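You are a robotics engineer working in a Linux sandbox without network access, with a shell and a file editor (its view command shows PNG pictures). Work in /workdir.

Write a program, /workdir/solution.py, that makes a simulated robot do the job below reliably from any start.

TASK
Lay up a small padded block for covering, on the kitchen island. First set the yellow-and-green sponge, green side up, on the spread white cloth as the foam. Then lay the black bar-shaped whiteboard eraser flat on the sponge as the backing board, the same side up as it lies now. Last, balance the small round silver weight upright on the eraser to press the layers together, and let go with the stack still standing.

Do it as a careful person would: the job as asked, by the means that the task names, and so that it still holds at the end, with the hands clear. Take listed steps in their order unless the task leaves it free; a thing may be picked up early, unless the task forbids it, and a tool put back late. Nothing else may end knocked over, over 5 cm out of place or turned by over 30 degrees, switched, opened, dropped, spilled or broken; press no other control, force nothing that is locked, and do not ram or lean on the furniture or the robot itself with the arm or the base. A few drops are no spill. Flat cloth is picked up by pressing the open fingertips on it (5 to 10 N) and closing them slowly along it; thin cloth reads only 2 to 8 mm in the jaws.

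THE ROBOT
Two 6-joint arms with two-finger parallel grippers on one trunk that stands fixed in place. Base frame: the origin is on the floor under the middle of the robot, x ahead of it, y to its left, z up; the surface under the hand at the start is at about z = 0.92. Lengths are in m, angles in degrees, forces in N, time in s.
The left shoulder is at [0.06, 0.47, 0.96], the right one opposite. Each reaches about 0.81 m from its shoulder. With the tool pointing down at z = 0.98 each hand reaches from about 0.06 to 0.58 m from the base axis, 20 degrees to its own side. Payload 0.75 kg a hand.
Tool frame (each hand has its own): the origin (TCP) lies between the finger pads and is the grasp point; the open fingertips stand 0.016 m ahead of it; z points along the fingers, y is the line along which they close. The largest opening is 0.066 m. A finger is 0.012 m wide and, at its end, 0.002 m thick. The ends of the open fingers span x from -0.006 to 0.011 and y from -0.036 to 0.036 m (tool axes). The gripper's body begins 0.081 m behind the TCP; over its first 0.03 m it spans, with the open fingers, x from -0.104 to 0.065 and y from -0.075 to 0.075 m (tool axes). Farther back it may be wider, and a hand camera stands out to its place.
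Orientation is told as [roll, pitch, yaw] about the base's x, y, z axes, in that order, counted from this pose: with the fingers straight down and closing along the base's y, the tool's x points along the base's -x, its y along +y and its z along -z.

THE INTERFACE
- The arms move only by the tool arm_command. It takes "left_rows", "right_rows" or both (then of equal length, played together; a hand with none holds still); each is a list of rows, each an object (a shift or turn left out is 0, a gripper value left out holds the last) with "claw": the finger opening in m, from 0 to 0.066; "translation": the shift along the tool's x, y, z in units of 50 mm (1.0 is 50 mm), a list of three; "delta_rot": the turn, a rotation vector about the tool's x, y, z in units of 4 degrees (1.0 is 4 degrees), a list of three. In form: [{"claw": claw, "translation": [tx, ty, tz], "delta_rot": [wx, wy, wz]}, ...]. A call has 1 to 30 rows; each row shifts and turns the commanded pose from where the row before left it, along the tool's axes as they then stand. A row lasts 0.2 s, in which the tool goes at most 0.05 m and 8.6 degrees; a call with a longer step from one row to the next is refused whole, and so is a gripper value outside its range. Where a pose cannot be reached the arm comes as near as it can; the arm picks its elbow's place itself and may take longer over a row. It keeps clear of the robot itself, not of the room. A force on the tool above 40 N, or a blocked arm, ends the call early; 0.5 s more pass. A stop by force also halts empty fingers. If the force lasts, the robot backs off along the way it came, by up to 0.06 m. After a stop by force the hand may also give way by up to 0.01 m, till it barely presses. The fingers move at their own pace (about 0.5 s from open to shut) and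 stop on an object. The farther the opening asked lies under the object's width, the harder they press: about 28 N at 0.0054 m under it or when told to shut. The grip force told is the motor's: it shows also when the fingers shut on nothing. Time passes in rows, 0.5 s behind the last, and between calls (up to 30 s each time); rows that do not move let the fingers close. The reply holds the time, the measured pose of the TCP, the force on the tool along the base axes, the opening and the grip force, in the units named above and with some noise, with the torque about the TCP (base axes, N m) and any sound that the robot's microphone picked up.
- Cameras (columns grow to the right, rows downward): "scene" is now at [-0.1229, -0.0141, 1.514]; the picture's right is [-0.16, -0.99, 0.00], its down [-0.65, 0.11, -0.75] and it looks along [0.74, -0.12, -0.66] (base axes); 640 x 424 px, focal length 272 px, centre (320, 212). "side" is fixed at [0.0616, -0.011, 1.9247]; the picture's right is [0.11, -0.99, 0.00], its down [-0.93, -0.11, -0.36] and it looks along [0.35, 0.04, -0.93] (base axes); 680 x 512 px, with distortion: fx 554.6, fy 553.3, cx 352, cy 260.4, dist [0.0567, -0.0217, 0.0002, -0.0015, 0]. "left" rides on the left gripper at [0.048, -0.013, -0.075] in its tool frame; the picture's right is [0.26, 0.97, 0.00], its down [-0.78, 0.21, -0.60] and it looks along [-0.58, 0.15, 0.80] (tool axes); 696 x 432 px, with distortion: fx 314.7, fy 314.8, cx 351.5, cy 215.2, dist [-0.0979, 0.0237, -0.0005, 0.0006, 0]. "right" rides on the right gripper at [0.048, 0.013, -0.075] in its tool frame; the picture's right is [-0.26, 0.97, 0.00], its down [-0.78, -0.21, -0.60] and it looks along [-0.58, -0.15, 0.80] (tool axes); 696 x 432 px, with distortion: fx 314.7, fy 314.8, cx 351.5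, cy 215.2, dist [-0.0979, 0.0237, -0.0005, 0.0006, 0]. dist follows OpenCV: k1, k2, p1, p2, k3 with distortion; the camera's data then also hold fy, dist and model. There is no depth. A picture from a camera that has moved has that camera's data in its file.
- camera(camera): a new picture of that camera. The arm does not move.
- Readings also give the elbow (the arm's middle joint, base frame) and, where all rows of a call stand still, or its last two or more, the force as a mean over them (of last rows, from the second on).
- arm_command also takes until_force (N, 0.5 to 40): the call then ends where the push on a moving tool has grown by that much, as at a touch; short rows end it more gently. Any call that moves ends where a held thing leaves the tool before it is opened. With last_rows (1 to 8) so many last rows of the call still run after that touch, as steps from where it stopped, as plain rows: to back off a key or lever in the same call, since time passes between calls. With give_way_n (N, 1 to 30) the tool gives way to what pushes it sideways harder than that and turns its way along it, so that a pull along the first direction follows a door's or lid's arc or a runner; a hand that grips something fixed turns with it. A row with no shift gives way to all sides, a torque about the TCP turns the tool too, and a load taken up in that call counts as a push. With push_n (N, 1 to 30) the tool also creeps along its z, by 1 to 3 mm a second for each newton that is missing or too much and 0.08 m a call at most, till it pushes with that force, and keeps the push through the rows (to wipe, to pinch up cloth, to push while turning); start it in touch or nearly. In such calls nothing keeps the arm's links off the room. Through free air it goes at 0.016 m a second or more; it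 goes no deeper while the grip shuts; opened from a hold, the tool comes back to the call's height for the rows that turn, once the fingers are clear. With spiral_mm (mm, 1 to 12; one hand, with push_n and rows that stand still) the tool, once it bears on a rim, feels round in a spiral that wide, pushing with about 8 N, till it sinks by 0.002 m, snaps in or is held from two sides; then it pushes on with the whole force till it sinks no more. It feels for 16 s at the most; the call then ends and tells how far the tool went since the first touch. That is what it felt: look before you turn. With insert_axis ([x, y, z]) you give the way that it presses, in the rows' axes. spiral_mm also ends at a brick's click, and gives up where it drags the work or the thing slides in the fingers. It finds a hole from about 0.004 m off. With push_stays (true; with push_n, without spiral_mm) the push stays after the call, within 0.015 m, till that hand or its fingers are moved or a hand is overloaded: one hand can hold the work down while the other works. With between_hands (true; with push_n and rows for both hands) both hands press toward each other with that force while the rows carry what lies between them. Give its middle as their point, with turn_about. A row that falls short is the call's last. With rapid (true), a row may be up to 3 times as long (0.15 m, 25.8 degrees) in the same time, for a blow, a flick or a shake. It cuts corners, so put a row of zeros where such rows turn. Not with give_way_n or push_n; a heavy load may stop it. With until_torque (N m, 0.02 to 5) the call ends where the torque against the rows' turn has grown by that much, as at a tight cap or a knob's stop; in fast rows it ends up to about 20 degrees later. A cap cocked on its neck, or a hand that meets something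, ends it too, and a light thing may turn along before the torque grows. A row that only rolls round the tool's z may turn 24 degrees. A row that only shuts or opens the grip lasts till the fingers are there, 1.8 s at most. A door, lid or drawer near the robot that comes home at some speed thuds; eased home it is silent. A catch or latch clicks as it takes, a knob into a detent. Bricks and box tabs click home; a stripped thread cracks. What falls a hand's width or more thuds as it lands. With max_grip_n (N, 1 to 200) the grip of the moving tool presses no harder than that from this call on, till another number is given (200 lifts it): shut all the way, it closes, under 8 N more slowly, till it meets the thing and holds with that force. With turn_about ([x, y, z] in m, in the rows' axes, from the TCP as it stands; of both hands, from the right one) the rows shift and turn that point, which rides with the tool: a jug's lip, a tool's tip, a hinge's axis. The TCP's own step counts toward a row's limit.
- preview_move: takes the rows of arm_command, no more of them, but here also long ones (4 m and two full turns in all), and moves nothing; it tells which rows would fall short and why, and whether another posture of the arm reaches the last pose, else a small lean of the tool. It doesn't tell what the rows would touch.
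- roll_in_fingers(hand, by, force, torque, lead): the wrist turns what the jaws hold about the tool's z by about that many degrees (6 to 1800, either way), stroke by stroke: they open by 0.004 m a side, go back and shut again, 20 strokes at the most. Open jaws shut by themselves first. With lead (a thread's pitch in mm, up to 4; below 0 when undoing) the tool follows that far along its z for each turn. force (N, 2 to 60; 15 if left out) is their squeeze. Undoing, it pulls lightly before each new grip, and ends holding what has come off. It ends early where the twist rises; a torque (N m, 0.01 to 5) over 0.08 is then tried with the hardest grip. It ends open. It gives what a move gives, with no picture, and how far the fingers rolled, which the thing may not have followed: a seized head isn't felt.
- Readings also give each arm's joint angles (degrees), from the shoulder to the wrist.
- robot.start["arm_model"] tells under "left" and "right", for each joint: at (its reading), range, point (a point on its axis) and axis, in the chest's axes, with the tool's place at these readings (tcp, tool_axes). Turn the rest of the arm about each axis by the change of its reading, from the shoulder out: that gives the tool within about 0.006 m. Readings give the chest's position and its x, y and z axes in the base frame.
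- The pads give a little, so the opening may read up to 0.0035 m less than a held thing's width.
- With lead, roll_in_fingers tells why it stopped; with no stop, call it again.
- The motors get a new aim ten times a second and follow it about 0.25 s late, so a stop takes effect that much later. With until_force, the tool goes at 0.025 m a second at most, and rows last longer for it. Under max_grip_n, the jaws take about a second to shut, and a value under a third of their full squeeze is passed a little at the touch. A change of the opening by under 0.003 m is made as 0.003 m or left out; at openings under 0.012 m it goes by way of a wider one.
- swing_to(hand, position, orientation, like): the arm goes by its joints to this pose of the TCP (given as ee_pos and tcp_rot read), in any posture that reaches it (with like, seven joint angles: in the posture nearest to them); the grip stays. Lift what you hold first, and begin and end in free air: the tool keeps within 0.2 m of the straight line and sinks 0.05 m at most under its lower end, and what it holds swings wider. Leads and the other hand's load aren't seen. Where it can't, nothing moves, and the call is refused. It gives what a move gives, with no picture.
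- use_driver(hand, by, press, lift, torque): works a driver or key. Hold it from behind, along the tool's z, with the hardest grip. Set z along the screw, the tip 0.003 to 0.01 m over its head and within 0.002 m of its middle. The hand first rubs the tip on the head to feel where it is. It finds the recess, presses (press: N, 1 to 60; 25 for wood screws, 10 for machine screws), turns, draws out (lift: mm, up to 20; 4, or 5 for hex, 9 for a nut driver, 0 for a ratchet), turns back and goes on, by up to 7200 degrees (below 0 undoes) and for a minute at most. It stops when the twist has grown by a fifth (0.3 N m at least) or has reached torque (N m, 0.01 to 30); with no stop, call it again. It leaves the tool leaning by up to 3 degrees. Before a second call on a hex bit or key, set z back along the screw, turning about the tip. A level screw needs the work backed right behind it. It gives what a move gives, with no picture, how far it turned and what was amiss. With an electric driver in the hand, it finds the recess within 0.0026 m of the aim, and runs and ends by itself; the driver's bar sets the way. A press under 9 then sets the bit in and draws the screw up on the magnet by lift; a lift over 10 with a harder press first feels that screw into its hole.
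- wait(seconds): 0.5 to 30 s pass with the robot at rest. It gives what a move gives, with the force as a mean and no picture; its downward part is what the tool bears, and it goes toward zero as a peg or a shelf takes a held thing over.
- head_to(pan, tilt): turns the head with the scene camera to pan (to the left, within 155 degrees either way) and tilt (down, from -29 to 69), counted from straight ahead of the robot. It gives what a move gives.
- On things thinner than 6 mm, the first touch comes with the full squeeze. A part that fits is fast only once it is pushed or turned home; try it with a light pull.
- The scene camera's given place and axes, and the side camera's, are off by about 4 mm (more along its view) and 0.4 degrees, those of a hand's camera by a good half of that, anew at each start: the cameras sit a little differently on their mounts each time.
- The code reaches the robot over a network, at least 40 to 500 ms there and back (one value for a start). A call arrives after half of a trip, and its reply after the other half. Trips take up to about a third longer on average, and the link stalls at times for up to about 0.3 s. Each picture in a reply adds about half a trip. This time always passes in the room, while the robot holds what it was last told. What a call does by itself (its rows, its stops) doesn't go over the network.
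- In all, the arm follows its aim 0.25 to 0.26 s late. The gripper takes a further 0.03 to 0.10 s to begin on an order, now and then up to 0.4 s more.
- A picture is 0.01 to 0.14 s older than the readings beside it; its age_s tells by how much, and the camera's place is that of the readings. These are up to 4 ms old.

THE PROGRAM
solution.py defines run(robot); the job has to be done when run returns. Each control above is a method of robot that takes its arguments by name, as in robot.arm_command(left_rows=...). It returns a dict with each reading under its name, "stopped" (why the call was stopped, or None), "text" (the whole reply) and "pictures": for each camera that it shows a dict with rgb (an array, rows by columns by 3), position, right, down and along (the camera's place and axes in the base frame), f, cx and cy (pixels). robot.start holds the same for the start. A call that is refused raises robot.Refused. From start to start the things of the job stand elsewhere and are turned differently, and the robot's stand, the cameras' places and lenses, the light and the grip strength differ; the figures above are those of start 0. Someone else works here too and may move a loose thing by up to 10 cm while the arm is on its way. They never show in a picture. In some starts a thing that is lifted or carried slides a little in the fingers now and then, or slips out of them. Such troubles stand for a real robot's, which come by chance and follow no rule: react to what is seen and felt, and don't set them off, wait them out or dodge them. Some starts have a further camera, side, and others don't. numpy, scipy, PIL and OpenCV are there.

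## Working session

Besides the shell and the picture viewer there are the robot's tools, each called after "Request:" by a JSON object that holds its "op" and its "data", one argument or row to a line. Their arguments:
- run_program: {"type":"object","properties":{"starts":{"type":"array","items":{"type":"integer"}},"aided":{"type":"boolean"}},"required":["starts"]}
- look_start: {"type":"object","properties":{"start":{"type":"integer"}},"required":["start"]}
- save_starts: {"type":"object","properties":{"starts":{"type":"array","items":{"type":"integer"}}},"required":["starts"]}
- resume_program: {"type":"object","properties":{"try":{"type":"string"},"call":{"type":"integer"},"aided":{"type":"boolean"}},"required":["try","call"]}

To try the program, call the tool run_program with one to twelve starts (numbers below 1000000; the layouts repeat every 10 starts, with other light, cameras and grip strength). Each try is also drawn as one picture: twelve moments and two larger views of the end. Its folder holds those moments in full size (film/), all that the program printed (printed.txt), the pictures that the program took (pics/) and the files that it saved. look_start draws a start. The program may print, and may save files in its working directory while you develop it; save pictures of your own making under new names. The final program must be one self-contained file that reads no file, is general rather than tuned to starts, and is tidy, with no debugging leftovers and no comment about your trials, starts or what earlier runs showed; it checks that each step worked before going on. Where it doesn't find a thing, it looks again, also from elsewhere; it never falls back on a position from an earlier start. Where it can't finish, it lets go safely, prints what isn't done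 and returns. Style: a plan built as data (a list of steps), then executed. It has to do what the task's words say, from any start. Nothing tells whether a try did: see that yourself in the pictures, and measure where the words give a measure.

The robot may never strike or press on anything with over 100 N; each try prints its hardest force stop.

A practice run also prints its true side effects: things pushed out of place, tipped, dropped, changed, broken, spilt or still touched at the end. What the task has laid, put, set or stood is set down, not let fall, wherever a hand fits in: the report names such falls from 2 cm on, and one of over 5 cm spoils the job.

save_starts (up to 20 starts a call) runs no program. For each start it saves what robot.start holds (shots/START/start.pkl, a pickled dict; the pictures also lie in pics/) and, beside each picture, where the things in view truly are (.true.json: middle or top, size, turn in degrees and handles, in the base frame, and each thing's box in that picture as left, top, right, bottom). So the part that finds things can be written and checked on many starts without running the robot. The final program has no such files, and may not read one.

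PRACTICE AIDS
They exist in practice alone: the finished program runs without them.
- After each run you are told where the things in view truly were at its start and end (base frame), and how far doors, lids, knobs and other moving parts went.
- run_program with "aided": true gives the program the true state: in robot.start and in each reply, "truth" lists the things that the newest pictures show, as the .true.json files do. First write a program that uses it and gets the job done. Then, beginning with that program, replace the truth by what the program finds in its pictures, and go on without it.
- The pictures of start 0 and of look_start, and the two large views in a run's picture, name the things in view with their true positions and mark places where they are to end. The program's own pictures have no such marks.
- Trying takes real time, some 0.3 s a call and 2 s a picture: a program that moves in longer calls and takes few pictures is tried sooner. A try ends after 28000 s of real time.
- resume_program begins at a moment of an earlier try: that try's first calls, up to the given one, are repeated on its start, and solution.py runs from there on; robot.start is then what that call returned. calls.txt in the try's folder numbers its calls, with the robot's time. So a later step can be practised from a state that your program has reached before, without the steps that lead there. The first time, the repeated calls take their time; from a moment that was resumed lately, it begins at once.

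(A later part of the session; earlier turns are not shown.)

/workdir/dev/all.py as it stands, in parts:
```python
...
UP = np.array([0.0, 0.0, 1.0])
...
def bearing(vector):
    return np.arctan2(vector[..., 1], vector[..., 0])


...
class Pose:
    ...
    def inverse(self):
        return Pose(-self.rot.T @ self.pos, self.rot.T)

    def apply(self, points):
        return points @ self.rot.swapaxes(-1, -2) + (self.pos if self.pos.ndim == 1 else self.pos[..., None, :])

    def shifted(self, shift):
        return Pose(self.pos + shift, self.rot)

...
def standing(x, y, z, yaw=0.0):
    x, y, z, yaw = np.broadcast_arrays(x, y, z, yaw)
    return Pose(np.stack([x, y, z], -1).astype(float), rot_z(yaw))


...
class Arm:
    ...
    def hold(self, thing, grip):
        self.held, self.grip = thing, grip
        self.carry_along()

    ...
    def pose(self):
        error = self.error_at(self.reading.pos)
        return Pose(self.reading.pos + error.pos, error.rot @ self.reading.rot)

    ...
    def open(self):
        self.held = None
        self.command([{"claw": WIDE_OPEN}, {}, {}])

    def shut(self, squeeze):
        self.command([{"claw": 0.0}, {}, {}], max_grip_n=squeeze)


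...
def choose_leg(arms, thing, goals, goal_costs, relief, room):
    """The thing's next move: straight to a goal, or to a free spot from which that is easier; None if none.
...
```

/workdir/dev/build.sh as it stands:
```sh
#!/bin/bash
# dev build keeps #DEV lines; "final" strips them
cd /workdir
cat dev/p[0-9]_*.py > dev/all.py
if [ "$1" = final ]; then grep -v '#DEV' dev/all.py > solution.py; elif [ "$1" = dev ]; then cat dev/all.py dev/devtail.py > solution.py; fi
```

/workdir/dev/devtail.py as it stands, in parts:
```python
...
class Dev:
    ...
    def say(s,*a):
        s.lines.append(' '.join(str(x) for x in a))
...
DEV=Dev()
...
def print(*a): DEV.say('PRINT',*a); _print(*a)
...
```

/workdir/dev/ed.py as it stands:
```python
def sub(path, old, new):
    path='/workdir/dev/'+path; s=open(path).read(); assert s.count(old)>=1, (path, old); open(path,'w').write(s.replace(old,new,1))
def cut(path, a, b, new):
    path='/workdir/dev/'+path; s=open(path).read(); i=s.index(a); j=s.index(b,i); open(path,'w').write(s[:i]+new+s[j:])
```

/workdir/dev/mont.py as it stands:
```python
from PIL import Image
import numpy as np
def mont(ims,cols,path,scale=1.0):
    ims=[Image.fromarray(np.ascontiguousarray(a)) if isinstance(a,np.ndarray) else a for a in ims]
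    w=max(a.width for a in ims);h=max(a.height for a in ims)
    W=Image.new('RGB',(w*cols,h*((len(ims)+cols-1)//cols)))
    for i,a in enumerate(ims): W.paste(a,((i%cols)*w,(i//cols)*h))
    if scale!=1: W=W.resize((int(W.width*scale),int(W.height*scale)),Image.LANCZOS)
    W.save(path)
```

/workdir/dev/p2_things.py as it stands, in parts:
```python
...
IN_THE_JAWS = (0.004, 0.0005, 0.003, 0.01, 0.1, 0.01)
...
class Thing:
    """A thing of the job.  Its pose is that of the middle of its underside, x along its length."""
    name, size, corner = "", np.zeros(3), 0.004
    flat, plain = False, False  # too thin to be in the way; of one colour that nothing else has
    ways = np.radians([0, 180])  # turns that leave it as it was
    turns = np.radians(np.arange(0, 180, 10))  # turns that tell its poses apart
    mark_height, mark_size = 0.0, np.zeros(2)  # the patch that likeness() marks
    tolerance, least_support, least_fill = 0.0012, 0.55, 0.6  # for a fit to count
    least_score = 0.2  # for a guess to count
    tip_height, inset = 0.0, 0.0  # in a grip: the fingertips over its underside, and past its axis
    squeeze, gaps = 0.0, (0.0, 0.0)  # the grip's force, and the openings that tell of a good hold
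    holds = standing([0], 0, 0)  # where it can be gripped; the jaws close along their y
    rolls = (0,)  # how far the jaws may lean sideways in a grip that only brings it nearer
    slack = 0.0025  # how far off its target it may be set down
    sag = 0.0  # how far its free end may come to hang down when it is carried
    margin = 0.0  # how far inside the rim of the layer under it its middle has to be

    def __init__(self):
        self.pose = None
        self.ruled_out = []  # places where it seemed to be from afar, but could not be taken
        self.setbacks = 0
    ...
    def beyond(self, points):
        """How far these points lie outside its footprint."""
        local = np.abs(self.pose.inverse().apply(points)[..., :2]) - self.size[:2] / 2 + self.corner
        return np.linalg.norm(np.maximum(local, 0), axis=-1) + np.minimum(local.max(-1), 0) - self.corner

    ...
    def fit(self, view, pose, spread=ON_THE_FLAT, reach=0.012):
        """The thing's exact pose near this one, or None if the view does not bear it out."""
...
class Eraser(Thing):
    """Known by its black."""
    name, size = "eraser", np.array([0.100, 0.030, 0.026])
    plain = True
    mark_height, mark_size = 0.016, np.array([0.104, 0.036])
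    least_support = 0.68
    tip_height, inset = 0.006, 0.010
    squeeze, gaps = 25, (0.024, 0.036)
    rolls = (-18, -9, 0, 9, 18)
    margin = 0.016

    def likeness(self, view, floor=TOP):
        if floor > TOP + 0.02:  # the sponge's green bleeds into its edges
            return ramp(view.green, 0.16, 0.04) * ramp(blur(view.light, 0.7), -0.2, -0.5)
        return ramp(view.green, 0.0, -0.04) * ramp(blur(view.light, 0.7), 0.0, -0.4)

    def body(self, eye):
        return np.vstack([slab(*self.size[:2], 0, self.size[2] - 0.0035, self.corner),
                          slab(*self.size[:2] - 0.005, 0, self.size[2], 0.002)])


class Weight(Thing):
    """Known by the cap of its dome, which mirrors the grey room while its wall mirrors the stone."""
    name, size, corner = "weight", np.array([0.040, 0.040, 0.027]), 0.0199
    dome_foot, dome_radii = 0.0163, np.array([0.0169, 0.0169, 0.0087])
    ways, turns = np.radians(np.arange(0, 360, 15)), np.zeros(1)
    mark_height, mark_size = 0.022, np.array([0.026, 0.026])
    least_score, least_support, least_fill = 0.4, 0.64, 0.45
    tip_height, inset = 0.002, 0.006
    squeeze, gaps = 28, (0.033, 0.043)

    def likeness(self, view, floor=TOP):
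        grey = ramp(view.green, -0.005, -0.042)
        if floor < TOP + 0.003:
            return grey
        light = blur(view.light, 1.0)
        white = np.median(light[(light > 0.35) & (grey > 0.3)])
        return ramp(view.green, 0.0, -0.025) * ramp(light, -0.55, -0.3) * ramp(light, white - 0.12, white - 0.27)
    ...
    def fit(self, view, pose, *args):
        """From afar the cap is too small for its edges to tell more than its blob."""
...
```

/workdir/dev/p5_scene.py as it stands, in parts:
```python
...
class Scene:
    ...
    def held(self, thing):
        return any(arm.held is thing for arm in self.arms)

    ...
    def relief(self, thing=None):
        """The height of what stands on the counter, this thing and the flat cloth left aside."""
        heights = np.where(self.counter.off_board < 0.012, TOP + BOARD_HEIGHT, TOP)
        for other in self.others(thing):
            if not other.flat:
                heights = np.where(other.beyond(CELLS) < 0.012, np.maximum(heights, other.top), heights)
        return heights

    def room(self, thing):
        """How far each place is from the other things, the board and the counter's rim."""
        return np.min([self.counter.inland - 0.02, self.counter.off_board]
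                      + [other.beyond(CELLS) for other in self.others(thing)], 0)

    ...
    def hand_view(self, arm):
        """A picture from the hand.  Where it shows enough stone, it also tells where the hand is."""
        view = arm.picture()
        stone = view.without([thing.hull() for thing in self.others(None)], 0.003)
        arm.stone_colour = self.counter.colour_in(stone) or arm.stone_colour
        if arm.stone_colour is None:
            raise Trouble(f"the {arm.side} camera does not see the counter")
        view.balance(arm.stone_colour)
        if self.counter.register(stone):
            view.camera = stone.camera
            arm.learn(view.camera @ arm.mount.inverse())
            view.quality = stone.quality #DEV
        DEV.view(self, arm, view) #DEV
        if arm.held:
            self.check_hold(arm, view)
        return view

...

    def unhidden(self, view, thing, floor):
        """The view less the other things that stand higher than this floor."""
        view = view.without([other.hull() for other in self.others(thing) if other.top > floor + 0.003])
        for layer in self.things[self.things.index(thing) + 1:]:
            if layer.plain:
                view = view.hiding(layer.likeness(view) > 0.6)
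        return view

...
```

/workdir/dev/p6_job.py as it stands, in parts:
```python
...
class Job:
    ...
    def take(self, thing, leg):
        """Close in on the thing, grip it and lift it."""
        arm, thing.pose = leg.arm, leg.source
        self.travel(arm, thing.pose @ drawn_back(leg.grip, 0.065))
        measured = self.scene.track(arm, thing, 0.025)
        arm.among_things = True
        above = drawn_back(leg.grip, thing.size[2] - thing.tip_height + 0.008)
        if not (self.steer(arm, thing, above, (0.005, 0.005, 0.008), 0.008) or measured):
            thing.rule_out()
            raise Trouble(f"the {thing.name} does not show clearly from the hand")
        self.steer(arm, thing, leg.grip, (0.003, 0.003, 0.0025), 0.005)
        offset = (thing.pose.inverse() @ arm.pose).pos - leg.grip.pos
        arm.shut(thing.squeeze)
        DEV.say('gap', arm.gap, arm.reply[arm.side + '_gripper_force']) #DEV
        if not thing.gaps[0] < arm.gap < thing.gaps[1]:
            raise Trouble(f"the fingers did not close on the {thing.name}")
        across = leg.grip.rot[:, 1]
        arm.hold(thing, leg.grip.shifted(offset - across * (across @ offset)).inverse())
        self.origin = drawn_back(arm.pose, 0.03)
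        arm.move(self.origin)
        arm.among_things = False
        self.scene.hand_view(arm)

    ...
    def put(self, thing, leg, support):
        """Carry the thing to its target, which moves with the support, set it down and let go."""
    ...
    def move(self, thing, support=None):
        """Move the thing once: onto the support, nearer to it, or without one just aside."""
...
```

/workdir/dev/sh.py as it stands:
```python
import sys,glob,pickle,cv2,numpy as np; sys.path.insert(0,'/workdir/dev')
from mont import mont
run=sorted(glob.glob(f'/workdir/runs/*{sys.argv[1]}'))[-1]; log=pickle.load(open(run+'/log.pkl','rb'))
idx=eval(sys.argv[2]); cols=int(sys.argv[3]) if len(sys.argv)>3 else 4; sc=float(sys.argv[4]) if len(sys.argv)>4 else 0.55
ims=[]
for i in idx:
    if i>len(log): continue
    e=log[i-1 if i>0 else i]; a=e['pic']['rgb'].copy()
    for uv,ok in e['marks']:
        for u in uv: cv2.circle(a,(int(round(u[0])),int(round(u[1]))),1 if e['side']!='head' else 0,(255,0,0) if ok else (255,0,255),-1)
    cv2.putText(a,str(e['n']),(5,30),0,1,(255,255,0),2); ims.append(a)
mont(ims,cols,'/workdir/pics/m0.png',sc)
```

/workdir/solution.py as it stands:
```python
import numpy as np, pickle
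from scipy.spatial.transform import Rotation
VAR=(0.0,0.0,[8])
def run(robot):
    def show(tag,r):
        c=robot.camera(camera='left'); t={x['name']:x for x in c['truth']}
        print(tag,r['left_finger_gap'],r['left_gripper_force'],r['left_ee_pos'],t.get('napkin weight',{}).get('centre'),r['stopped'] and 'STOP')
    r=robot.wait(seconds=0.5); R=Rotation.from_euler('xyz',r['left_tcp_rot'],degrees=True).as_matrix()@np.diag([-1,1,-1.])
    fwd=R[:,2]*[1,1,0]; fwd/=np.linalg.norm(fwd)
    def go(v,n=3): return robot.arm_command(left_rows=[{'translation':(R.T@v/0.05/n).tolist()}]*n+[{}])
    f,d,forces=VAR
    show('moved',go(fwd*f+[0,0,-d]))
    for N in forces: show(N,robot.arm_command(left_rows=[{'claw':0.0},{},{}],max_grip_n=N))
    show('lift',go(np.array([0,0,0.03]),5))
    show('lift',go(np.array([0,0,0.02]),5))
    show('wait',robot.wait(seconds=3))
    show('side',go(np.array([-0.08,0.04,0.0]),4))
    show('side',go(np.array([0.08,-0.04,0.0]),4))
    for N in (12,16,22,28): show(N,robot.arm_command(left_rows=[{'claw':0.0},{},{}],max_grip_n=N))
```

```bash
cd /workdir/dev && cat ed.py && python - <<'E'
from ed import *
sub('p2_things.py','''    tip_height, inset = 0.0, 0.0  # in a grip: the fingertips over its underside, and past its axis
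''','''    tip_height, inset = 0.0, 0.0  # in a grip: the fingertips over its underside, and past its axis
    sink = 0.0  # how far the hand is pushed down from there before it shuts
    shows_in_jaws = False  # whether the hand's camera can tell how it sits in the grip
''')
sub('p2_things.py','''    tip_height, inset = 0.002, 0.006
    squeeze, gaps = 28, (0.033, 0.043)''','''    tip_height, inset, sink = 0.001, 0.009, 0.003  # it tapers, so only the rim at its foot gives a hold
    squeeze, gaps = 28, (0.0365, 0.043)''')
sub('p2_things.py','''    rolls = (-18, -9, 0, 9, 18)
''','''    rolls = (-18, -9, 0, 9, 18)
    shows_in_jaws = True
''')
cut('p5_scene.py','''        if arm.held:
            self.check_hold''','''    def unhidden''','''        if arm.held and arm.held.shows_in_jaws:
            seen = arm.held.fit(view, arm.held.pose, IN_THE_JAWS, 0.008)
            DEV.held(arm, arm.held, view, seen) #DEV
            arm.hold(arm.held, arm.pose.inverse() @ (seen or arm.held.pose))
        return view

''')
sub('p5_scene.py','''it also tells where the hand is."""''','''it also tells where the hand is.

        A load that has slid in the fingers is followed as well.
        """''')
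sub('p6_job.py','''        offset = (thing.pose.inverse() @ arm.pose).pos - leg.grip.pos
        arm.shut(thing.squeeze)
        DEV.say('gap', arm.gap, arm.reply[arm.side + '_gripper_force']) #DEV
''','''        if thing.sink:
            arm.move(arm.pose.shifted(-thing.sink * UP))
        offset = (thing.pose.inverse() @ arm.pose).pos - leg.grip.pos
        arm.shut(thing.squeeze)
        DEV.say('gap', arm.gap, arm.reply[arm.side + '_gripper_force'], 'offset', offset * 1000, 'after', ((thing.pose.inverse() @ arm.pose).pos - leg.grip.pos) * 1000) #DEV
''')
E
grep -n -A12 'def hand_view' p5_scene.py | head -5; grep -n -B3 -A3 'def unhidden' p5_scene.py
cat > drop_hook.py <<'E'

# put the weight on the cloth once, as if it had been dropped there
_move=Job.move
def _hooked(self, thing, support=None):
    if thing.name=='weight' and support and not getattr(self,'hooked',0):
        goals,costs=self.goals(thing,support)
        leg=choose_leg(self.arms,thing,goals,costs,self.scene.relief(thing),self.scene.room(thing))
        if leg and leg.final:
            rng=np.random.default_rng(int(abs(thing.pose.pos[0])*1e7)%1000)
            cl,sp=self.things['cloth'],self.things['sponge']
            pts=cl.pose.apply(np.c_[rng.uniform(-0.095,0.095,(300,2)),np.zeros(300)]); pts=pts[sp.beyond(pts)>0.024]
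            to=thing.pose.pos-sp.pose.pos
            pts=pts[np.cos(bearing(pts-sp.pose.pos)-bearing(to))>-0.2]
            for p in pts[:20]:
                leg=choose_leg(self.arms,thing,standing(p[0],p[1],cl.top,np.radians(np.arange(0,360,30))),np.zeros(12),self.scene.relief(thing),self.scene.room(thing))
                if leg and leg.final:
                    self.hooked=1; DEV.leg(thing,leg); DEV.say('HOOK beyond',sp.beyond(p)*1000)
                    self.take(thing,leg); self.put(thing,leg,None); thing.pose=None
                    return
    return _move(self,thing,support)
Job.move=_hooked
MOST_MOVES=9
E
cd ..; dev/build.sh dev; cat dev/drop_hook.py >> solution.py; python -c "import solution"
```

```text
def sub(path, old, new):
    path='/workdir/dev/'+path; s=open(path).read(); assert s.count(old)>=1, (path, old); open(path,'w').write(s.replace(old,new,1))
def cut(path, a, b, new):
    path='/workdir/dev/'+path; s=open(path).read(); i=s.index(a); j=s.index(b,i); open(path,'w').write(s[:i]+new+s[j:])
73:    def hand_view(self, arm):
74-        """A picture from the hand.  Where it shows enough stone, it also tells where the hand is.
75-
76-        A load that has slid in the fingers is followed as well.
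77-        """
92-            arm.hold(arm.held, arm.pose.inverse() @ (seen or arm.held.pose))
93-        return view
94-
95:    def unhidden(self, view, thing, floor):
96-        """The view less the other things that stand higher than this floor."""
97-        view = view.without([other.hull() for other in self.others(thing) if other.top > floor + 0.003])
98-        for layer in self.things[self.things.index(thing) + 1:]:
```

Request:
{"op": "run_program", "data": {
  "starts": [35,39,31,33,36,38],
  "aided": true
}}

```text
start 35: the program ran to its end; ended at 300 s after 145 calls; force stops 0; side effects: none; picture: runs/028_start35/film.png
truly, at the start (base frame, m): sponge middle [0.486, -0.102, 0.936]; dish cloth middle [0.523, 0.118, 0.923], its own corners [[0.41, 0.207, 0.924], [0.431, 0.011, 0.923], [0.629, 0.032, 0.923], [0.607, 0.228, 0.923]], 100% lying open; whiteboard eraser middle [0.334, -0.087, 0.933], turned -107.0 degrees; napkin weight middle [0.373, 0.166, 0.933], turned -56.0 degrees; butcher block board middle [0.402, -0.445, 0.932], turned -90.0 degrees; squeezed lime wedge middle [0.442, -0.44, 0.952], turned 10.0 degrees; squeezed lime wedge middle [0.472, -0.38, 0.952], turned -40.0 degrees; squeezed lime wedge middle [0.442, -0.32, 0.952], turned -90.0 degrees
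truly, at the end (base frame, m): sponge middle [0.528, 0.117, 0.941]; dish cloth middle [0.525, 0.119, 0.923], its own corners [[0.414, 0.209, 0.924], [0.433, 0.015, 0.923], [0.629, 0.031, 0.923], [0.611, 0.228, 0.923]], 100% lying open; whiteboard eraser middle [0.531, 0.121, 0.97], turned -38.0 degrees; napkin weight middle [0.537, 0.111, 0.996], turned -52.0 degrees; butcher block board middle [0.402, -0.445, 0.932], turned -90.0 degrees; squeezed lime wedge middle [0.442, -0.44, 0.952], turned 10.0 degrees; squeezed lime wedge middle [0.472, -0.38, 0.952], turned -40.0 degrees; squeezed lime wedge middle [0.442, -0.32, 0.952], turned -90.0 degrees
truly, parts that move: island top drawer slides from 0 (shut) to 450 (open) mm: 0 at the start, 0 to 0 on the way, 0 at the end
Looking again: the sponge has been moved
Looking again: the sponge has been moved
Done: the stack stands, and the hands are clear.

start 39: the program ran to its end; ended at 196 s after 121 calls; force stops 0; side effects: none; picture: runs/028_start39/film.png
truly, at the start (base frame, m): sponge middle [0.46, -0.014, 0.936]; dish cloth middle [0.573, 0.168, 0.923], its own corners [[0.46, 0.257, 0.924], [0.482, 0.061, 0.923], [0.679, 0.082, 0.923], [0.657, 0.278, 0.923]], 100% lying open; whiteboard eraser middle [0.333, -0.071, 0.933], turned 121.0 degrees; napkin weight middle [0.392, 0.202, 0.933], turned -61.0 degrees; squeezed lime wedge middle [0.481, -0.27, 0.952], turned -90.0 degrees; squeezed lime wedge middle [0.511, -0.33, 0.952], turned -40.0 degrees; butcher block board middle [0.441, -0.395, 0.932], turned -90.0 degrees; squeezed lime wedge middle [0.481, -0.39, 0.952], turned 10.0 degrees
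truly, at the end (base frame, m): sponge middle [0.534, 0.131, 0.941]; dish cloth middle [0.529, 0.132, 0.923], its own corners [[0.445, 0.249, 0.924], [0.411, 0.055, 0.923], [0.607, 0.02, 0.923], [0.641, 0.214, 0.923]], 100% lying open; whiteboard eraser middle [0.534, 0.128, 0.97], turned 136.0 degrees; napkin weight middle [0.534, 0.126, 0.996], turned -63.0 degrees; butcher block board middle [0.441, -0.395, 0.932], turned -90.0 degrees; squeezed lime wedge middle [0.481, -0.39, 0.952], turned 10.0 degrees; squeezed lime wedge middle [0.511, -0.33, 0.952], turned -40.0 degrees; squeezed lime wedge middle [0.481, -0.27, 0.952], turned -90.0 degrees
Looking again: the sponge is not where it was
Looking again: the weight has slipped out of the fingers
Done: the stack stands, and the hands are clear.

start 31: the program ran to its end; ended at 292 s after 176 calls; force stops 0; side effects: none; picture: runs/028_start31/film.png
truly, at the start (base frame, m): sponge middle [0.493, -0.069, 0.936]; dish cloth middle [0.573, 0.168, 0.923], its own corners [[0.46, 0.257, 0.924], [0.481, 0.061, 0.923], [0.679, 0.082, 0.923], [0.657, 0.278, 0.923]], 100% lying open; whiteboard eraser middle [0.366, 0.072, 0.933], turned -163.0 degrees; napkin weight middle [0.412, 0.244, 0.933], turned 11.0 degrees; squeezed lime wedge middle [0.477, -0.27, 0.952], turned -90.0 degrees; squeezed lime wedge middle [0.507, -0.33, 0.952], turned -40.0 degrees; butcher block board middle [0.437, -0.395, 0.932], turned -90.0 degrees; squeezed lime wedge middle [0.477, -0.39, 0.952], turned 10.0 degrees
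truly, at the end (base frame, m): sponge middle [0.561, 0.176, 0.941]; dish cloth middle [0.56, 0.175, 0.923], its own corners [[0.441, 0.252, 0.924], [0.478, 0.064, 0.923], [0.671, 0.098, 0.923], [0.635, 0.292, 0.923]], 100% lying open; whiteboard eraser middle [0.567, 0.175, 0.97], turned 172.0 degrees; napkin weight middle [0.571, 0.172, 0.996], turned 16.0 degrees; butcher block board middle [0.437, -0.395, 0.932], turned -90.0 degrees; squeezed lime wedge middle [0.477, -0.39, 0.952], turned 10.0 degrees; squeezed lime wedge middle [0.507, -0.33, 0.952], turned -40.0 degrees; squeezed lime wedge middle [0.477, -0.27, 0.952], turned -90.0 degrees
Looking again: the sponge is not where it was
Looking again: the sponge is not where it was
Done: the stack stands, and the hands are clear.

start 33: the program ran to its end; ended at 283 s after 153 calls; force stops 0; side effects: sponge tipped; board eraser tipped; sponge on the floor; dish cloth on the floor; dish cloth was pushed out of place; picture: runs/028_start33/film.png
truly, at the start (base frame, m): sponge middle [0.629, -0.312, 0.936]; dish cloth middle [0.523, -0.082, 0.923], its own corners [[0.41, 0.007, 0.924], [0.431, -0.189, 0.923], [0.629, -0.168, 0.923], [0.607, 0.028, 0.923]], 100% lying open; whiteboard eraser middle [0.503, -0.324, 0.933], turned -147.0 degrees; napkin weight middle [0.526, 0.094, 0.933], turned -55.0 degrees; squeezed lime wedge middle [0.673, -0.52, 0.952], turned -90.0 degrees; squeezed lime wedge middle [0.703, -0.58, 0.952], turned -40.0 degrees; butcher block board middle [0.633, -0.645, 0.932], turned -90.0 degrees
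truly, at the end (base frame, m): sponge middle [0.185, 0.312, 0.016]; dish cloth middle [0.284, 0.632, 0.012], its own corners [[0.361, 0.728, 0.006], [0.29, 0.592, 0.002], [0.323, 0.547, 0.003], [0.272, 0.723, 0.012]], 50% lying open; whiteboard eraser middle [0.507, -0.066, 0.935], turned -145.0 degrees; napkin weight middle [0.531, 0.086, 0.933], turned -66.0 degrees; butcher block board middle [0.633, -0.645, 0.932], turned -90.0 degrees
Looking again: the sponge is not where it was
Looking again: the sponge is not where it was
Looking again: the weight has slipped out of the fingers
Looking again: the weight is not where it was
Looking again: the weight has slipped out of the fingers
Looking again: the fingers did not close on the weight
Looking again: the weight has slipped out of the fingers
Not done: set the sponge, green side up, on the cloth; lay the eraser flat on the sponge; balance the weight upright on the eraser

start 36: the program ran to its end; ended at 240 s after 107 calls; force stops 0; side effects: none; picture: runs/028_start36/film.png
truly, at the start (base frame, m): sponge middle [0.604, -0.29, 0.936]; dish cloth middle [0.523, -0.082, 0.923], its own corners [[0.41, 0.007, 0.924], [0.431, -0.189, 0.923], [0.629, -0.168, 0.923], [0.607, 0.028, 0.923]], 100% lying open; whiteboard eraser middle [0.303, -0.203, 0.933], turned 148.0 degrees; napkin weight middle [0.621, 0.067, 0.933], turned 21.0 degrees; squeezed lime wedge middle [0.551, -0.52, 0.952], turned -90.0 degrees; squeezed lime wedge middle [0.581, -0.58, 0.952], turned -40.0 degrees; butcher block board middle [0.511, -0.645, 0.932], turned -90.0 degrees; squeezed lime wedge middle [0.551, -0.64, 0.952], turned 10.0 degrees
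truly, at the end (base frame, m): sponge middle [0.53, -0.081, 0.941]; dish cloth middle [0.523, -0.082, 0.923], its own corners [[0.41, 0.006, 0.924], [0.432, -0.189, 0.923], [0.629, -0.168, 0.923], [0.607, 0.028, 0.923]], 100% lying open; whiteboard eraser middle [0.53, -0.079, 0.97], turned 55.0 degrees; napkin weight middle [0.533, -0.076, 0.996], turned -28.0 degrees; butcher block board middle [0.511, -0.645, 0.932], turned -90.0 degrees; squeezed lime wedge middle [0.551, -0.64, 0.952], turned 10.0 degrees; squeezed lime wedge middle [0.551, -0.52, 0.952], turned -90.0 degrees; squeezed lime wedge middle [0.581, -0.58, 0.952], turned -40.0 degrees
Done: the stack stands, and the hands are clear.

start 38: the program ran to its end; ended at 266 s after 137 calls; force stops 0; side effects: none; picture: runs/028_start38/film.png
truly, at the start (base frame, m): sponge middle [0.659, -0.318, 0.936]; dish cloth middle [0.523, -0.082, 0.923], its own corners [[0.41, 0.007, 0.924], [0.431, -0.189, 0.923], [0.629, -0.168, 0.923], [0.607, 0.028, 0.923]], 100% lying open; whiteboard eraser middle [0.36, -0.333, 0.933], turned 86.0 degrees; napkin weight middle [0.538, 0.102, 0.933], turned -80.0 degrees; squeezed lime wedge middle [0.666, -0.52, 0.952], turned -90.0 degrees; butcher block board middle [0.626, -0.645, 0.932], turned -90.0 degrees; squeezed lime wedge middle [0.696, -0.58, 0.952], turned -40.0 degrees; squeezed lime wedge middle [0.666, -0.64, 0.952], turned 10.0 degrees
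truly, at the end (base frame, m): sponge middle [0.458, -0.085, 0.941]; dish cloth middle [0.451, -0.086, 0.923], its own corners [[0.33, -0.012, 0.924], [0.371, -0.202, 0.923], [0.564, -0.159, 0.923], [0.523, 0.033, 0.923]], 100% lying open; whiteboard eraser middle [0.461, -0.077, 0.97], turned 61.0 degrees; napkin weight middle [0.464, -0.072, 0.996], turned -138.0 degrees; butcher block board middle [0.626, -0.645, 0.932], turned -90.0 degrees; squeezed lime wedge middle [0.666, -0.64, 0.952], turned 10.0 degrees; squeezed lime wedge middle [0.666, -0.52, 0.952], turned -90.0 degrees
Looking again: the sponge is not where it was
Looking again: the eraser has come down off the middle of the sponge
Looking again: the eraser has come down off the middle of the sponge
Done: the stack stands, and the hands are clear.
```

```bash
cd /workdir && grep -n -E 'LEG|PRINT|HOOK|^gap|STOP' runs/028_start33/dev.txt | cut -c1-200; for s in 35 39 31 36 38; do echo == $s; grep -E 'HOOK|^gap 0.03[5-9]|LEG weight' runs/028_start$s/dev.txt | cut -c1-150; done
```

```text
6:LEG sponge stack right cost 0.38 yaw/roll/tilt [  9.8   0.  -20. ] -> [ 34.9   0.  -20. ] to [533.1 -81.9 924.9]
18:gap 0.036 3.0 offset [-0.1 -0.3 -1.5] after [-0.5 -0.2 -3. ]
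33:LEG eraser stack right cost 0.64 yaw/roll/tilt [ 16.9   0.  -25. ] -> [-16.   0. -25.] to [533.4 -79.7 955.4]
42:gap 0.0292 25.9 offset [-1.2  0.4 -1. ] after [-0.   2.1 -0.6]
58:PRINT Looking again: the sponge is not where it was
64:LEG eraser stack right cost 0.29 yaw/roll/tilt [ 18.5   0.  -25. ] -> [-10.8  -0.3 -25.2] to [507.1 -41.7 955.9]
78:PRINT Looking again: the sponge is not where it was
84:LEG eraser stack right cost 1.28 yaw/roll/tilt [ 18.6  -0.2 -25. ] -> [-18.4   0.2 -25.1] to [480.8  -4.6 955.8]
110:LEG weight shift left cost 3.31 yaw/roll/tilt [-24.5   0.  -25. ] -> [-19.8   0.  -25. ] to [330. -60. 920.]
121:gap 0.0377 25.8 offset [-1.  -1.3 -2.7] after [-0.2 -2.  -2.2]
122:STOPPED stopped in row 6 (left hand): the held thing left the tool; the commanded pose is now the measured one
123:PRINT Looking again: the weight has slipped out of the fingers
130:LEG weight stack left cost 0.90 yaw/roll/tilt [-53.2   0.  -30. ] -> [-58.3   0.  -30. ] to [519.7  83.5 925. ]
131:HOOK beyond 41.54162054365771
135:PRINT Looking again: the weight is not where it was
142:LEG weight shift left cost 3.34 yaw/roll/tilt [-41.   0. -30.] -> [-18.8   0.  -30. ] to [330. -90. 920.]
154:gap 0.0377 25.7 offset [ 1.1  0.3 -0.3] after [ 1.1 -0.  -0.8]
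155:STOPPED stopped in row 5 (left hand): the held thing left the tool; the commanded pose is now the measured one
156:PRINT Looking again: the weight has slipped out of the fingers
163:LEG weight shift left cost 5.78 yaw/roll/tilt [-56.3   0.  -25. ] -> [-18.2   0.  -25. ] to [330. -90. 920.]
173:gap 0.0343 25.5 offset [-0.8 -3.2 -0.4] after [-0.2 -2.5  1.3]
174:PRINT Looking again: the fingers did not close on the weight
180:LEG weight shift left cost 4.56 yaw/roll/tilt [-151.7    0.    25. ] -> [-111.7    0.    25. ] to [300.  90. 920.]
198:gap 0.0405 26.0 offset [ 0.5 -1.8 -0.3] after [0.5 0.3 0.3]
199:PRINT Looking again: the weight has slipped out of the fingers
220:PRINT Not done: set the sponge, green side up, on the cloth; lay the eraser flat on the sponge; balance the weight upright on the eraser
== 35
gap 0.0382 3.4 offset [ 1.2  1.  -0.6] after [ 1.7  2.6 -3.3]
gap 0.0351 3.0 offset [ 0.7  2.1 -0.2] after [ 3.7  3.7 -0.1]
LEG weight stack left cost 0.45 yaw/roll/tilt [ 19.4   0.  -25. ] -> [ 23.3   0.  -25. ] to [444.7  11.4 925. ]
HOOK beyond 94.15449642199434
gap 0.0385 25.2 offset [ 3.5 -1.3 -0.8] after [ 4.2 -1.4 -0.8]
LEG weight stack left cost 0.58 yaw/roll/tilt [  6.   0. -25.] -> [ -0.3   0.  -25. ] to [526.2 106.5 981.5]
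gap 0.0382 25.5 offset [ 1.8  0.9 -1.2] after [ 1.7  1.5 -1.8]
== 39
gap 0.0352 3.3 offset [ 0.1  0.4 -0. ] after [0.7 0.3 3.2]
LEG weight stack left cost 0.00 yaw/roll/tilt [38.9  0.   0. ] -> [32.6  0.   0. ] to [466.1 209.  925. ]
HOOK beyond 50.772012325600734
gap 0.0386 25.4 offset [ 0.7  0.7 -0.9] after [ 0.5  0.4 -0.9]
LEG weight stack left cost 0.45 yaw/roll/tilt [ -7.6   0.  -25. ] -> [-10.3   0.  -25. ] to [531.6 132.7 981.9]
gap 0.0388 25.9 offset [ 1.7  0.3 -0.8] after [ 1.7  0.  -0.8]
== 31
gap 0.0374 3.3 offset [0.4 0.6 1.4] after [ 0.2  1.7 -1.6]
gap 0.0363 3.2 offset [ 0.2 -0.6 -0.5] after [ 1.  -2.4 -1. ]
LEG weight stack left cost 0.28 yaw/roll/tilt [-14.8   0.  -20. ] -> [-20.5   0.  -20. ] to [496.2  78.7 925. ]
HOOK beyond 82.40973990381084
gap 0.0384 30.8 offset [ 1.  -2.3 -0.2] after [ 1.5 -2.4 -0.3]
LEG weight stack left cost 0.56 yaw/roll/tilt [ -2.8   0.  -25. ] -> [  5.8   0.  -25. ] to [568.9 183.6 982.5]
gap 0.038 29.4 offset [ 0.2 -4.4 -1.4] after [-0.5 -3.1 -1.9]
== 36
gap 0.0361 3.3 offset [-0.7  0.1 -1.6] after [-0.7 -0.6 -2.3]
LEG weight shift left cost 4.15 yaw/roll/tilt [-10.3  -0.  -40. ] -> [ -8.4   0.  -40. ] to [360.  60. 920.]
gap 0.0386 26.5 offset [ 1.9 -0.3 -0.5] after [ 2.1 -0.8 -0.5]
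LEG weight stack right cost 0.51 yaw/roll/tilt [ -0.6   0.  -25. ] -> [-19.3   0.  -25. ] to [428.7 -84.7 924.9]
HOOK beyond 47.86270411124071
gap 0.0389 25.9 offset [ 1.  -0.7 -1.4] after [ 2.  -2.7 -1.4]
LEG weight stack right cost 0.85 yaw/roll/tilt [ -2.6   0.  -30. ] -> [ -0.2   0.  -30. ] to [524.8 -82.1 981.3]
gap 0.0386 25.4 offset [ 0.4 -0.4  1.5] after [ 0.5 -0.4  0.2]
== 38
gap 0.0354 3.8 offset [ 2.  -0.7  1.6] after [ 2.8 -0.4 -1.2]
LEG weight shift left cost 2.16 yaw/roll/tilt [ -9.1   0.  -20. ] -> [-27.1   0.  -20. ] to [330.  60. 920.]
gap 0.0388 25.8 offset [ 1.7 -1.4  0.6] after [1.7 1.  0.6]
LEG weight stack right cost 0.28 yaw/roll/tilt [ -9.1   0.  -20. ] -> [-17.   0. -20.] to [ 388.8 -147.   924.9]
HOOK beyond 48.15665059042323
gap 0.0388 26.2 offset [ 0.8 -0.9 -0.6] after [ 1.1 -1.9 -0.5]
LEG weight stack right cost 0.31 yaw/roll/tilt [ 17.3   0.  -20. ] -> [ 21.   0. -20.] to [468.8 -72.9 982.4]
gap 0.0388 26.7 offset [ 1.6 -0.1 -2. ] after [ 1.9 -0.1 -2.4]
```

View /workdir/runs/028_start33/film.png

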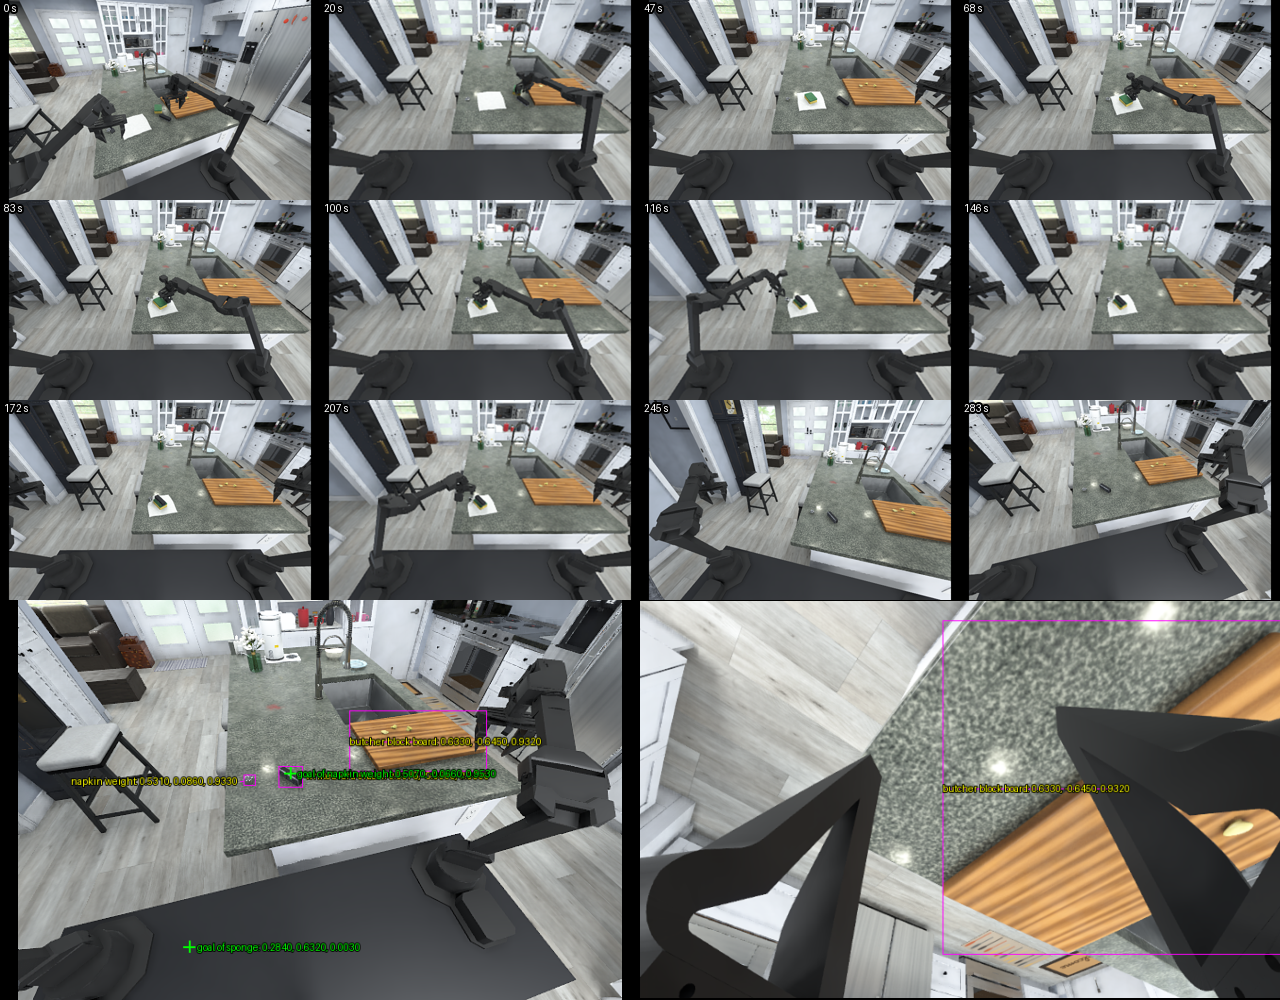

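```bash
cd /workdir && sed -n '105,200p' runs/028_start33/dev.txt | cut -c1-140; python - <<'E'
import pickle
log=pickle.load(open('runs/028_start33/log.pkl','rb'))
for e in log:
    if e['n'] in (1,28,33,34,38,43,48,53,55): print(e['n'],e['truth'].get('napkin weight'))
E
```

```text
#32 head 0
   confirm cloth (0.59, 0.88, 0.48) [480.    0.1 920. ] 16 dt [11.   6.1] 
   confirm sponge (0.69, 0.98, 0.16) [475.9  -2.8 925. ] 36 dt [ 5.9 -1.8] 
   confirm eraser (1.0, 0.98, 1.0) [478.7  -0.5 955.6] 35 dt [7.7 0.5] 
   confirm weight (0.98, 0.75) [525.  94. 925.] 0 dt [-1. -0.] 
LEG weight shift left cost 3.31 yaw/roll/tilt [-24.5   0.  -25. ] -> [-19.8   0.  -25. ] to [330. -60. 920.]
#33 left reg (135, 195) err [1.5 4.6 1.9] [-3.9  0.1  0.9] bend 53 gap 0.066
   confirm weight (0.89, 0.8, 1.0) [527.6  97.8 925.1] -60 dt [1.6 3.8] 
#34 left reg (144, 203) err [1.3 5.2 1.6] [-3.9  0.3  1.2] bend 54 gap 0.066
   confirm weight (0.97, 0.71, 1.0) [527.4  97.9 924.6] -60 dt [1.4 3.9] 
   miss [1.2 1.4 1.2] 0.5
#35 left reg (107, 183) err [1.7 6.2 1.6] [-3.9  0.4  1.4] bend 54 gap 0.066
   confirm weight (0.51, 0.53, 1.0) None dt None 
   search weight (0.53, 0.53, 1.0) None dt None 0.49
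   lingers 0.56 1.0
   miss [-0.8 -0.4 -1.8] 0.5
gap 0.0377 25.8 offset [-1.  -1.3 -2.7] after [-0.2 -2.  -2.2]
STOPPED stopped in row 6 (left hand): the held thing left the tool; the commanded pose is now the measured one
PRINT Looking again: the weight has slipped out of the fingers
#36 head 0
   confirm cloth (0.43, 0.81, 0.52) None dt None 
   search cloth (0.51, 0.77, 0.52) [483.3   0.8 920. ] 13 dt [13.3  6.8] 0.6
   confirm sponge (0.69, 0.98, 0.16) [475.8  -2.7 925. ] 36 dt [ 5.8 -1.7] 
   confirm eraser (1.0, 0.97, 1.0) [479.1  -0.4 955.6] 34 dt [8.1 0.6] 
   search weight (0.82, 0.5) [576. 175. 920.] 0 dt [47. 92.] 0.82
LEG weight stack left cost 0.90 yaw/roll/tilt [-53.2   0.  -30. ] -> [-58.3   0.  -30. ] to [519.7  83.5 925. ]
HOOK beyond 41.54162054365771
#37 left reg (145, 199) err [1.2 4.4 5.7] [-3.7 -0.   0.7] bend 49 gap 0.0656
   confirm weight (0.0, 0.02, 1.0) None dt None 
   lingers 0.02 1.0
PRINT Looking again: the weight is not where it was
#38 head 0
   confirm cloth (0.43, 0.81, 0.52) None dt None 
   search cloth (0.51, 0.77, 0.52) [483.2   0.8 920. ] 13 dt [13.2  6.8] 0.6
   confirm sponge (0.71, 0.98, 0.16) [475.7  -2.7 925. ] 36 dt [ 5.7 -1.7] 
   confirm eraser (1.0, 0.97, 1.0) [479.   -0.5 955.6] 34 dt [8.  0.5] 
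   search weight (0.98, 0.8) [519.  79. 925.] 0 dt [-10.  -4.] 0.7
LEG weight shift left cost 3.34 yaw/roll/tilt [-41.   0. -30.] -> [-18.8   0.  -30. ] to [330. -90. 920.]
#39 left reg (116, 167) err [1.7 5.5 4. ] [-3.8  0.   0.9] bend 56 gap 0.0656
   confirm weight (0.32, 0.86, 1.0) None dt None 
   search weight (0.68, 0.82, 1.0) [531.3  88.  925. ] 0 dt [2.3 5. ] 0.6
#40 left reg (119, 163) err [2.  5.9 3.9] [-3.8  0.1  1. ] bend 52 gap 0.0656
   confirm weight (0.65, 0.76, 1.0) [531.6  88.4 924.8] -75 dt [2.6 5.4] 
   miss [ 0.5 -0.1  1.2] 0.2
#41 left reg (62, 96) err [2.1 6.8 4.1] [-3.9  0.2  1.3] bend 51 gap 0.0656
   confirm weight (0.61, 0.56, 1.0) None dt None 
   search weight (0.62, 0.56, 1.0) None dt None 0.48
   lingers 0.57 1.0
   miss [0.4 0.7 0.8] 0.3
gap 0.0377 25.7 offset [ 1.1  0.3 -0.3] after [ 1.1 -0.  -0.8]
STOPPED stopped in row 5 (left hand): the held thing left the tool; the commanded pose is now the measured one
PRINT Looking again: the weight has slipped out of the fingers
#42 head 0
   confirm cloth (0.43, 0.79, 0.52) None dt None 
   search cloth (0.51, 0.75, 0.53) [483.1   2.  920. ] 13 dt [13.1  8. ] 0.6
   confirm sponge (0.71, 0.98, 0.15) [475.9  -2.8 925. ] 36 dt [ 5.9 -1.8] 
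   confirm eraser (1.0, 0.97, 1.0) [479.   -0.5 955.6] 34 dt [8.  0.5] 
   search weight (0.99, 0.65) [531.  70. 925.] 0 dt [-1. -2.] 0.82
LEG weight shift left cost 5.78 yaw/roll/tilt [-56.3   0.  -25. ] -> [-18.2   0.  -25. ] to [330. -90. 920.]
#43 left reg (99, 133) err [-0.3  4.7  3.6] [-3.7 -0.1 -0.1] bend 22 gap 0.066
   confirm weight (0.78, 0.72, 1.0) [536.1  77.3 925. ] -90 dt [4.1 5.3] 
#44 left reg (84, 101) err [1.3 5.  3.1] [-3.8 -0.1  0.3] bend 26 gap 0.066
   confirm weight (0.78, 0.67, 1.0) [536.3  78.6 924.9] -90 dt [4.3 6.6] 
   miss [ 1.5  1.8 -1. ] 0.6
#45 left reg (55, 60) err [0.3 5.2 4.3] [-3.6  0.   0.8] bend 29 gap 0.066
   confirm weight (0.51, 0.45, 1.0) None dt None 
   lingers 0.5 1.0
   miss [ 0.2 -0.9  2.4] 0.6
gap 0.0343 25.5 offset [-0.8 -3.2 -0.4] after [-0.2 -2.5  1.3]
PRINT Looking again: the fingers did not close on the weight
#46 head 0
   confirm cloth (0.45, 0.88, 0.47) [485.4  -7.5 920. ] 12 dt [15.4 -1.5] 
   confirm sponge (0.56, 0.98, 0.15) [474.9  -3.7 925. ] 36 dt [ 4.9 -2.7] 
   confirm eraser (1.0, 0.98, 1.0) [479.1  -0.4 955.6] 34 dt [8.1 0.6] 
   confirm weight (0.71, 0.75) [536.3  78.6 925. ] -90 dt [6.3 9.6] 
LEG weight shift left cost 4.56 yaw/roll/tilt [-151.7    0.    25. ] -> [-111.7    0.    25. ] to [300.  90. 920.]
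#47 left reg (106, 112) err [-3.   6.7 -3. ] [-3.3  0.9  1.3] bend 45 gap 0.066
   confirm weight (0.75, 0.85, 1.0) [534.1  70.8 925. ] 165 dt [4.1 1.8] 
#48 left reg (32, 36) err [-2.5  6.  -4.2] [-2.6  1.5  1.1] bend 44 gap 0.066
   confirm weight (0.81, 0.82, 1.0) [533.3  68.8 925.4] 165 dt [ 3.3 -0.2] 
   miss [-0.7 -1.  -9.2] 1.4
#49 left reg (36, 36) err [-3.   6.5 -4. ] [-2.8  1.4  1.3] bend 43 gap 0.066
   confirm weight (0.83, 0.84, 1.0) [533.2  69.2 925.3] 165 dt [3.2 0.2] 
   miss [-0.4  1.6 -4.1] 0.5
#50 left reg (20, 20) err [-2.9  7.8 -3.6] [-3.3  1.1  1.5] bend 42 gap 0.066
   confirm weight (0.75, 0.72, 1.0) [534.4  69.5 925.1] 165 dt [4.4 0.5] 
   miss [-0.5 -0.4  5.6] 1.0
#51 left reg None err [-2.9  7.8 -3.6] [-3.3  1.1  1.5] bend 42 gap 0.066
   confirm weight (0.74, 0.73, 1.0) [534.5  69.1 925.2] 165 dt [4.5 0.1] 
   miss [-0.7 -0.7  4.6] 0.9
#52 left reg None err [-2.9  7.8 -3.6] [-3.3  1.1  1.5] bend 42 gap 0.066
   confirm weight (0.72, 0.72, 1.0) [534.6  69.4 925.1] 165 dt [4.6 0.4] 
   miss [ 0.3 -0.5  0.1] 0.1
gap 0.0405 26.0 offset [ 0.5 -1.8 -0.3] after [0.5 0.3 0.3]
PRINT Looking again: the weight has slipped out of the fingers
#53 head 0
1 {'name': 'napkin weight', 'centre': [0.526, 0.094, 0.933], 'size': [0.04, 0.04, 0.027], 'yaw': -55.0, 'tilt': 0, 'foot_top_z': [0.92, 0.947]}
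28 {'name': 'napkin weight', 'centre': [0.526, 0.094, 0.933], 'size': [0.04, 0.04, 0.027], 'yaw': -55.0, 'tilt': 0, 'foot_top_z': [0.92, 0.947]}
33 {'name': 'napkin weight', 'centre': [0.526, 0.094, 0.933], 'size': [0.04, 0.04, 0.027], 'yaw': -55.0, 'tilt': 0, 'foot_top_z': [0.92, 0.947]}
34 {'name': 'napkin weight', 'centre': [0.526, 0.094, 0.933], 'size': [0.04, 0.04, 0.027], 'yaw': -55.0, 'tilt': 0, 'foot_top_z': [0.92, 0.947]}
38 {'name': 'napkin weight', 'centre': [0.529, 0.083, 0.933], 'size': [0.04, 0.04, 0.027], 'yaw': -62.0, 'tilt': 0, 'foot_top_z': [0.92, 0.947]}
43 {'name': 'napkin weight', 'centre': [0.532, 0.072, 0.933], 'size': [0.04, 0.04, 0.027], 'yaw': -56.0, 'tilt': 0, 'foot_top_z': [0.92, 0.947]}
48 {'name': 'napkin weight', 'centre': [0.53, 0.069, 0.933], 'size': [0.04, 0.04, 0.027], 'yaw': -54.0, 'tilt': 0, 'foot_top_z': [0.92, 0.947]}
53 {'name': 'napkin weight', 'centre': [0.531, 0.086, 0.933], 'size': [0.04, 0.04, 0.027], 'yaw': -66.0, 'tilt': 0, 'foot_top_z': [0.92, 0.947]}
55 {'name': 'napkin weight', 'centre': [0.531, 0.086, 0.933], 'size': [0.04, 0.04, 0.027], 'yaw': -66.0, 'tilt': 0, 'foot_top_z': [0.92, 0.947]}
```

```bash
cd /workdir && python dev/sh.py 028_start33 '[33,34,35,39,41,45,47,50,52]' 3 0.7
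```

```text
(no output)
```

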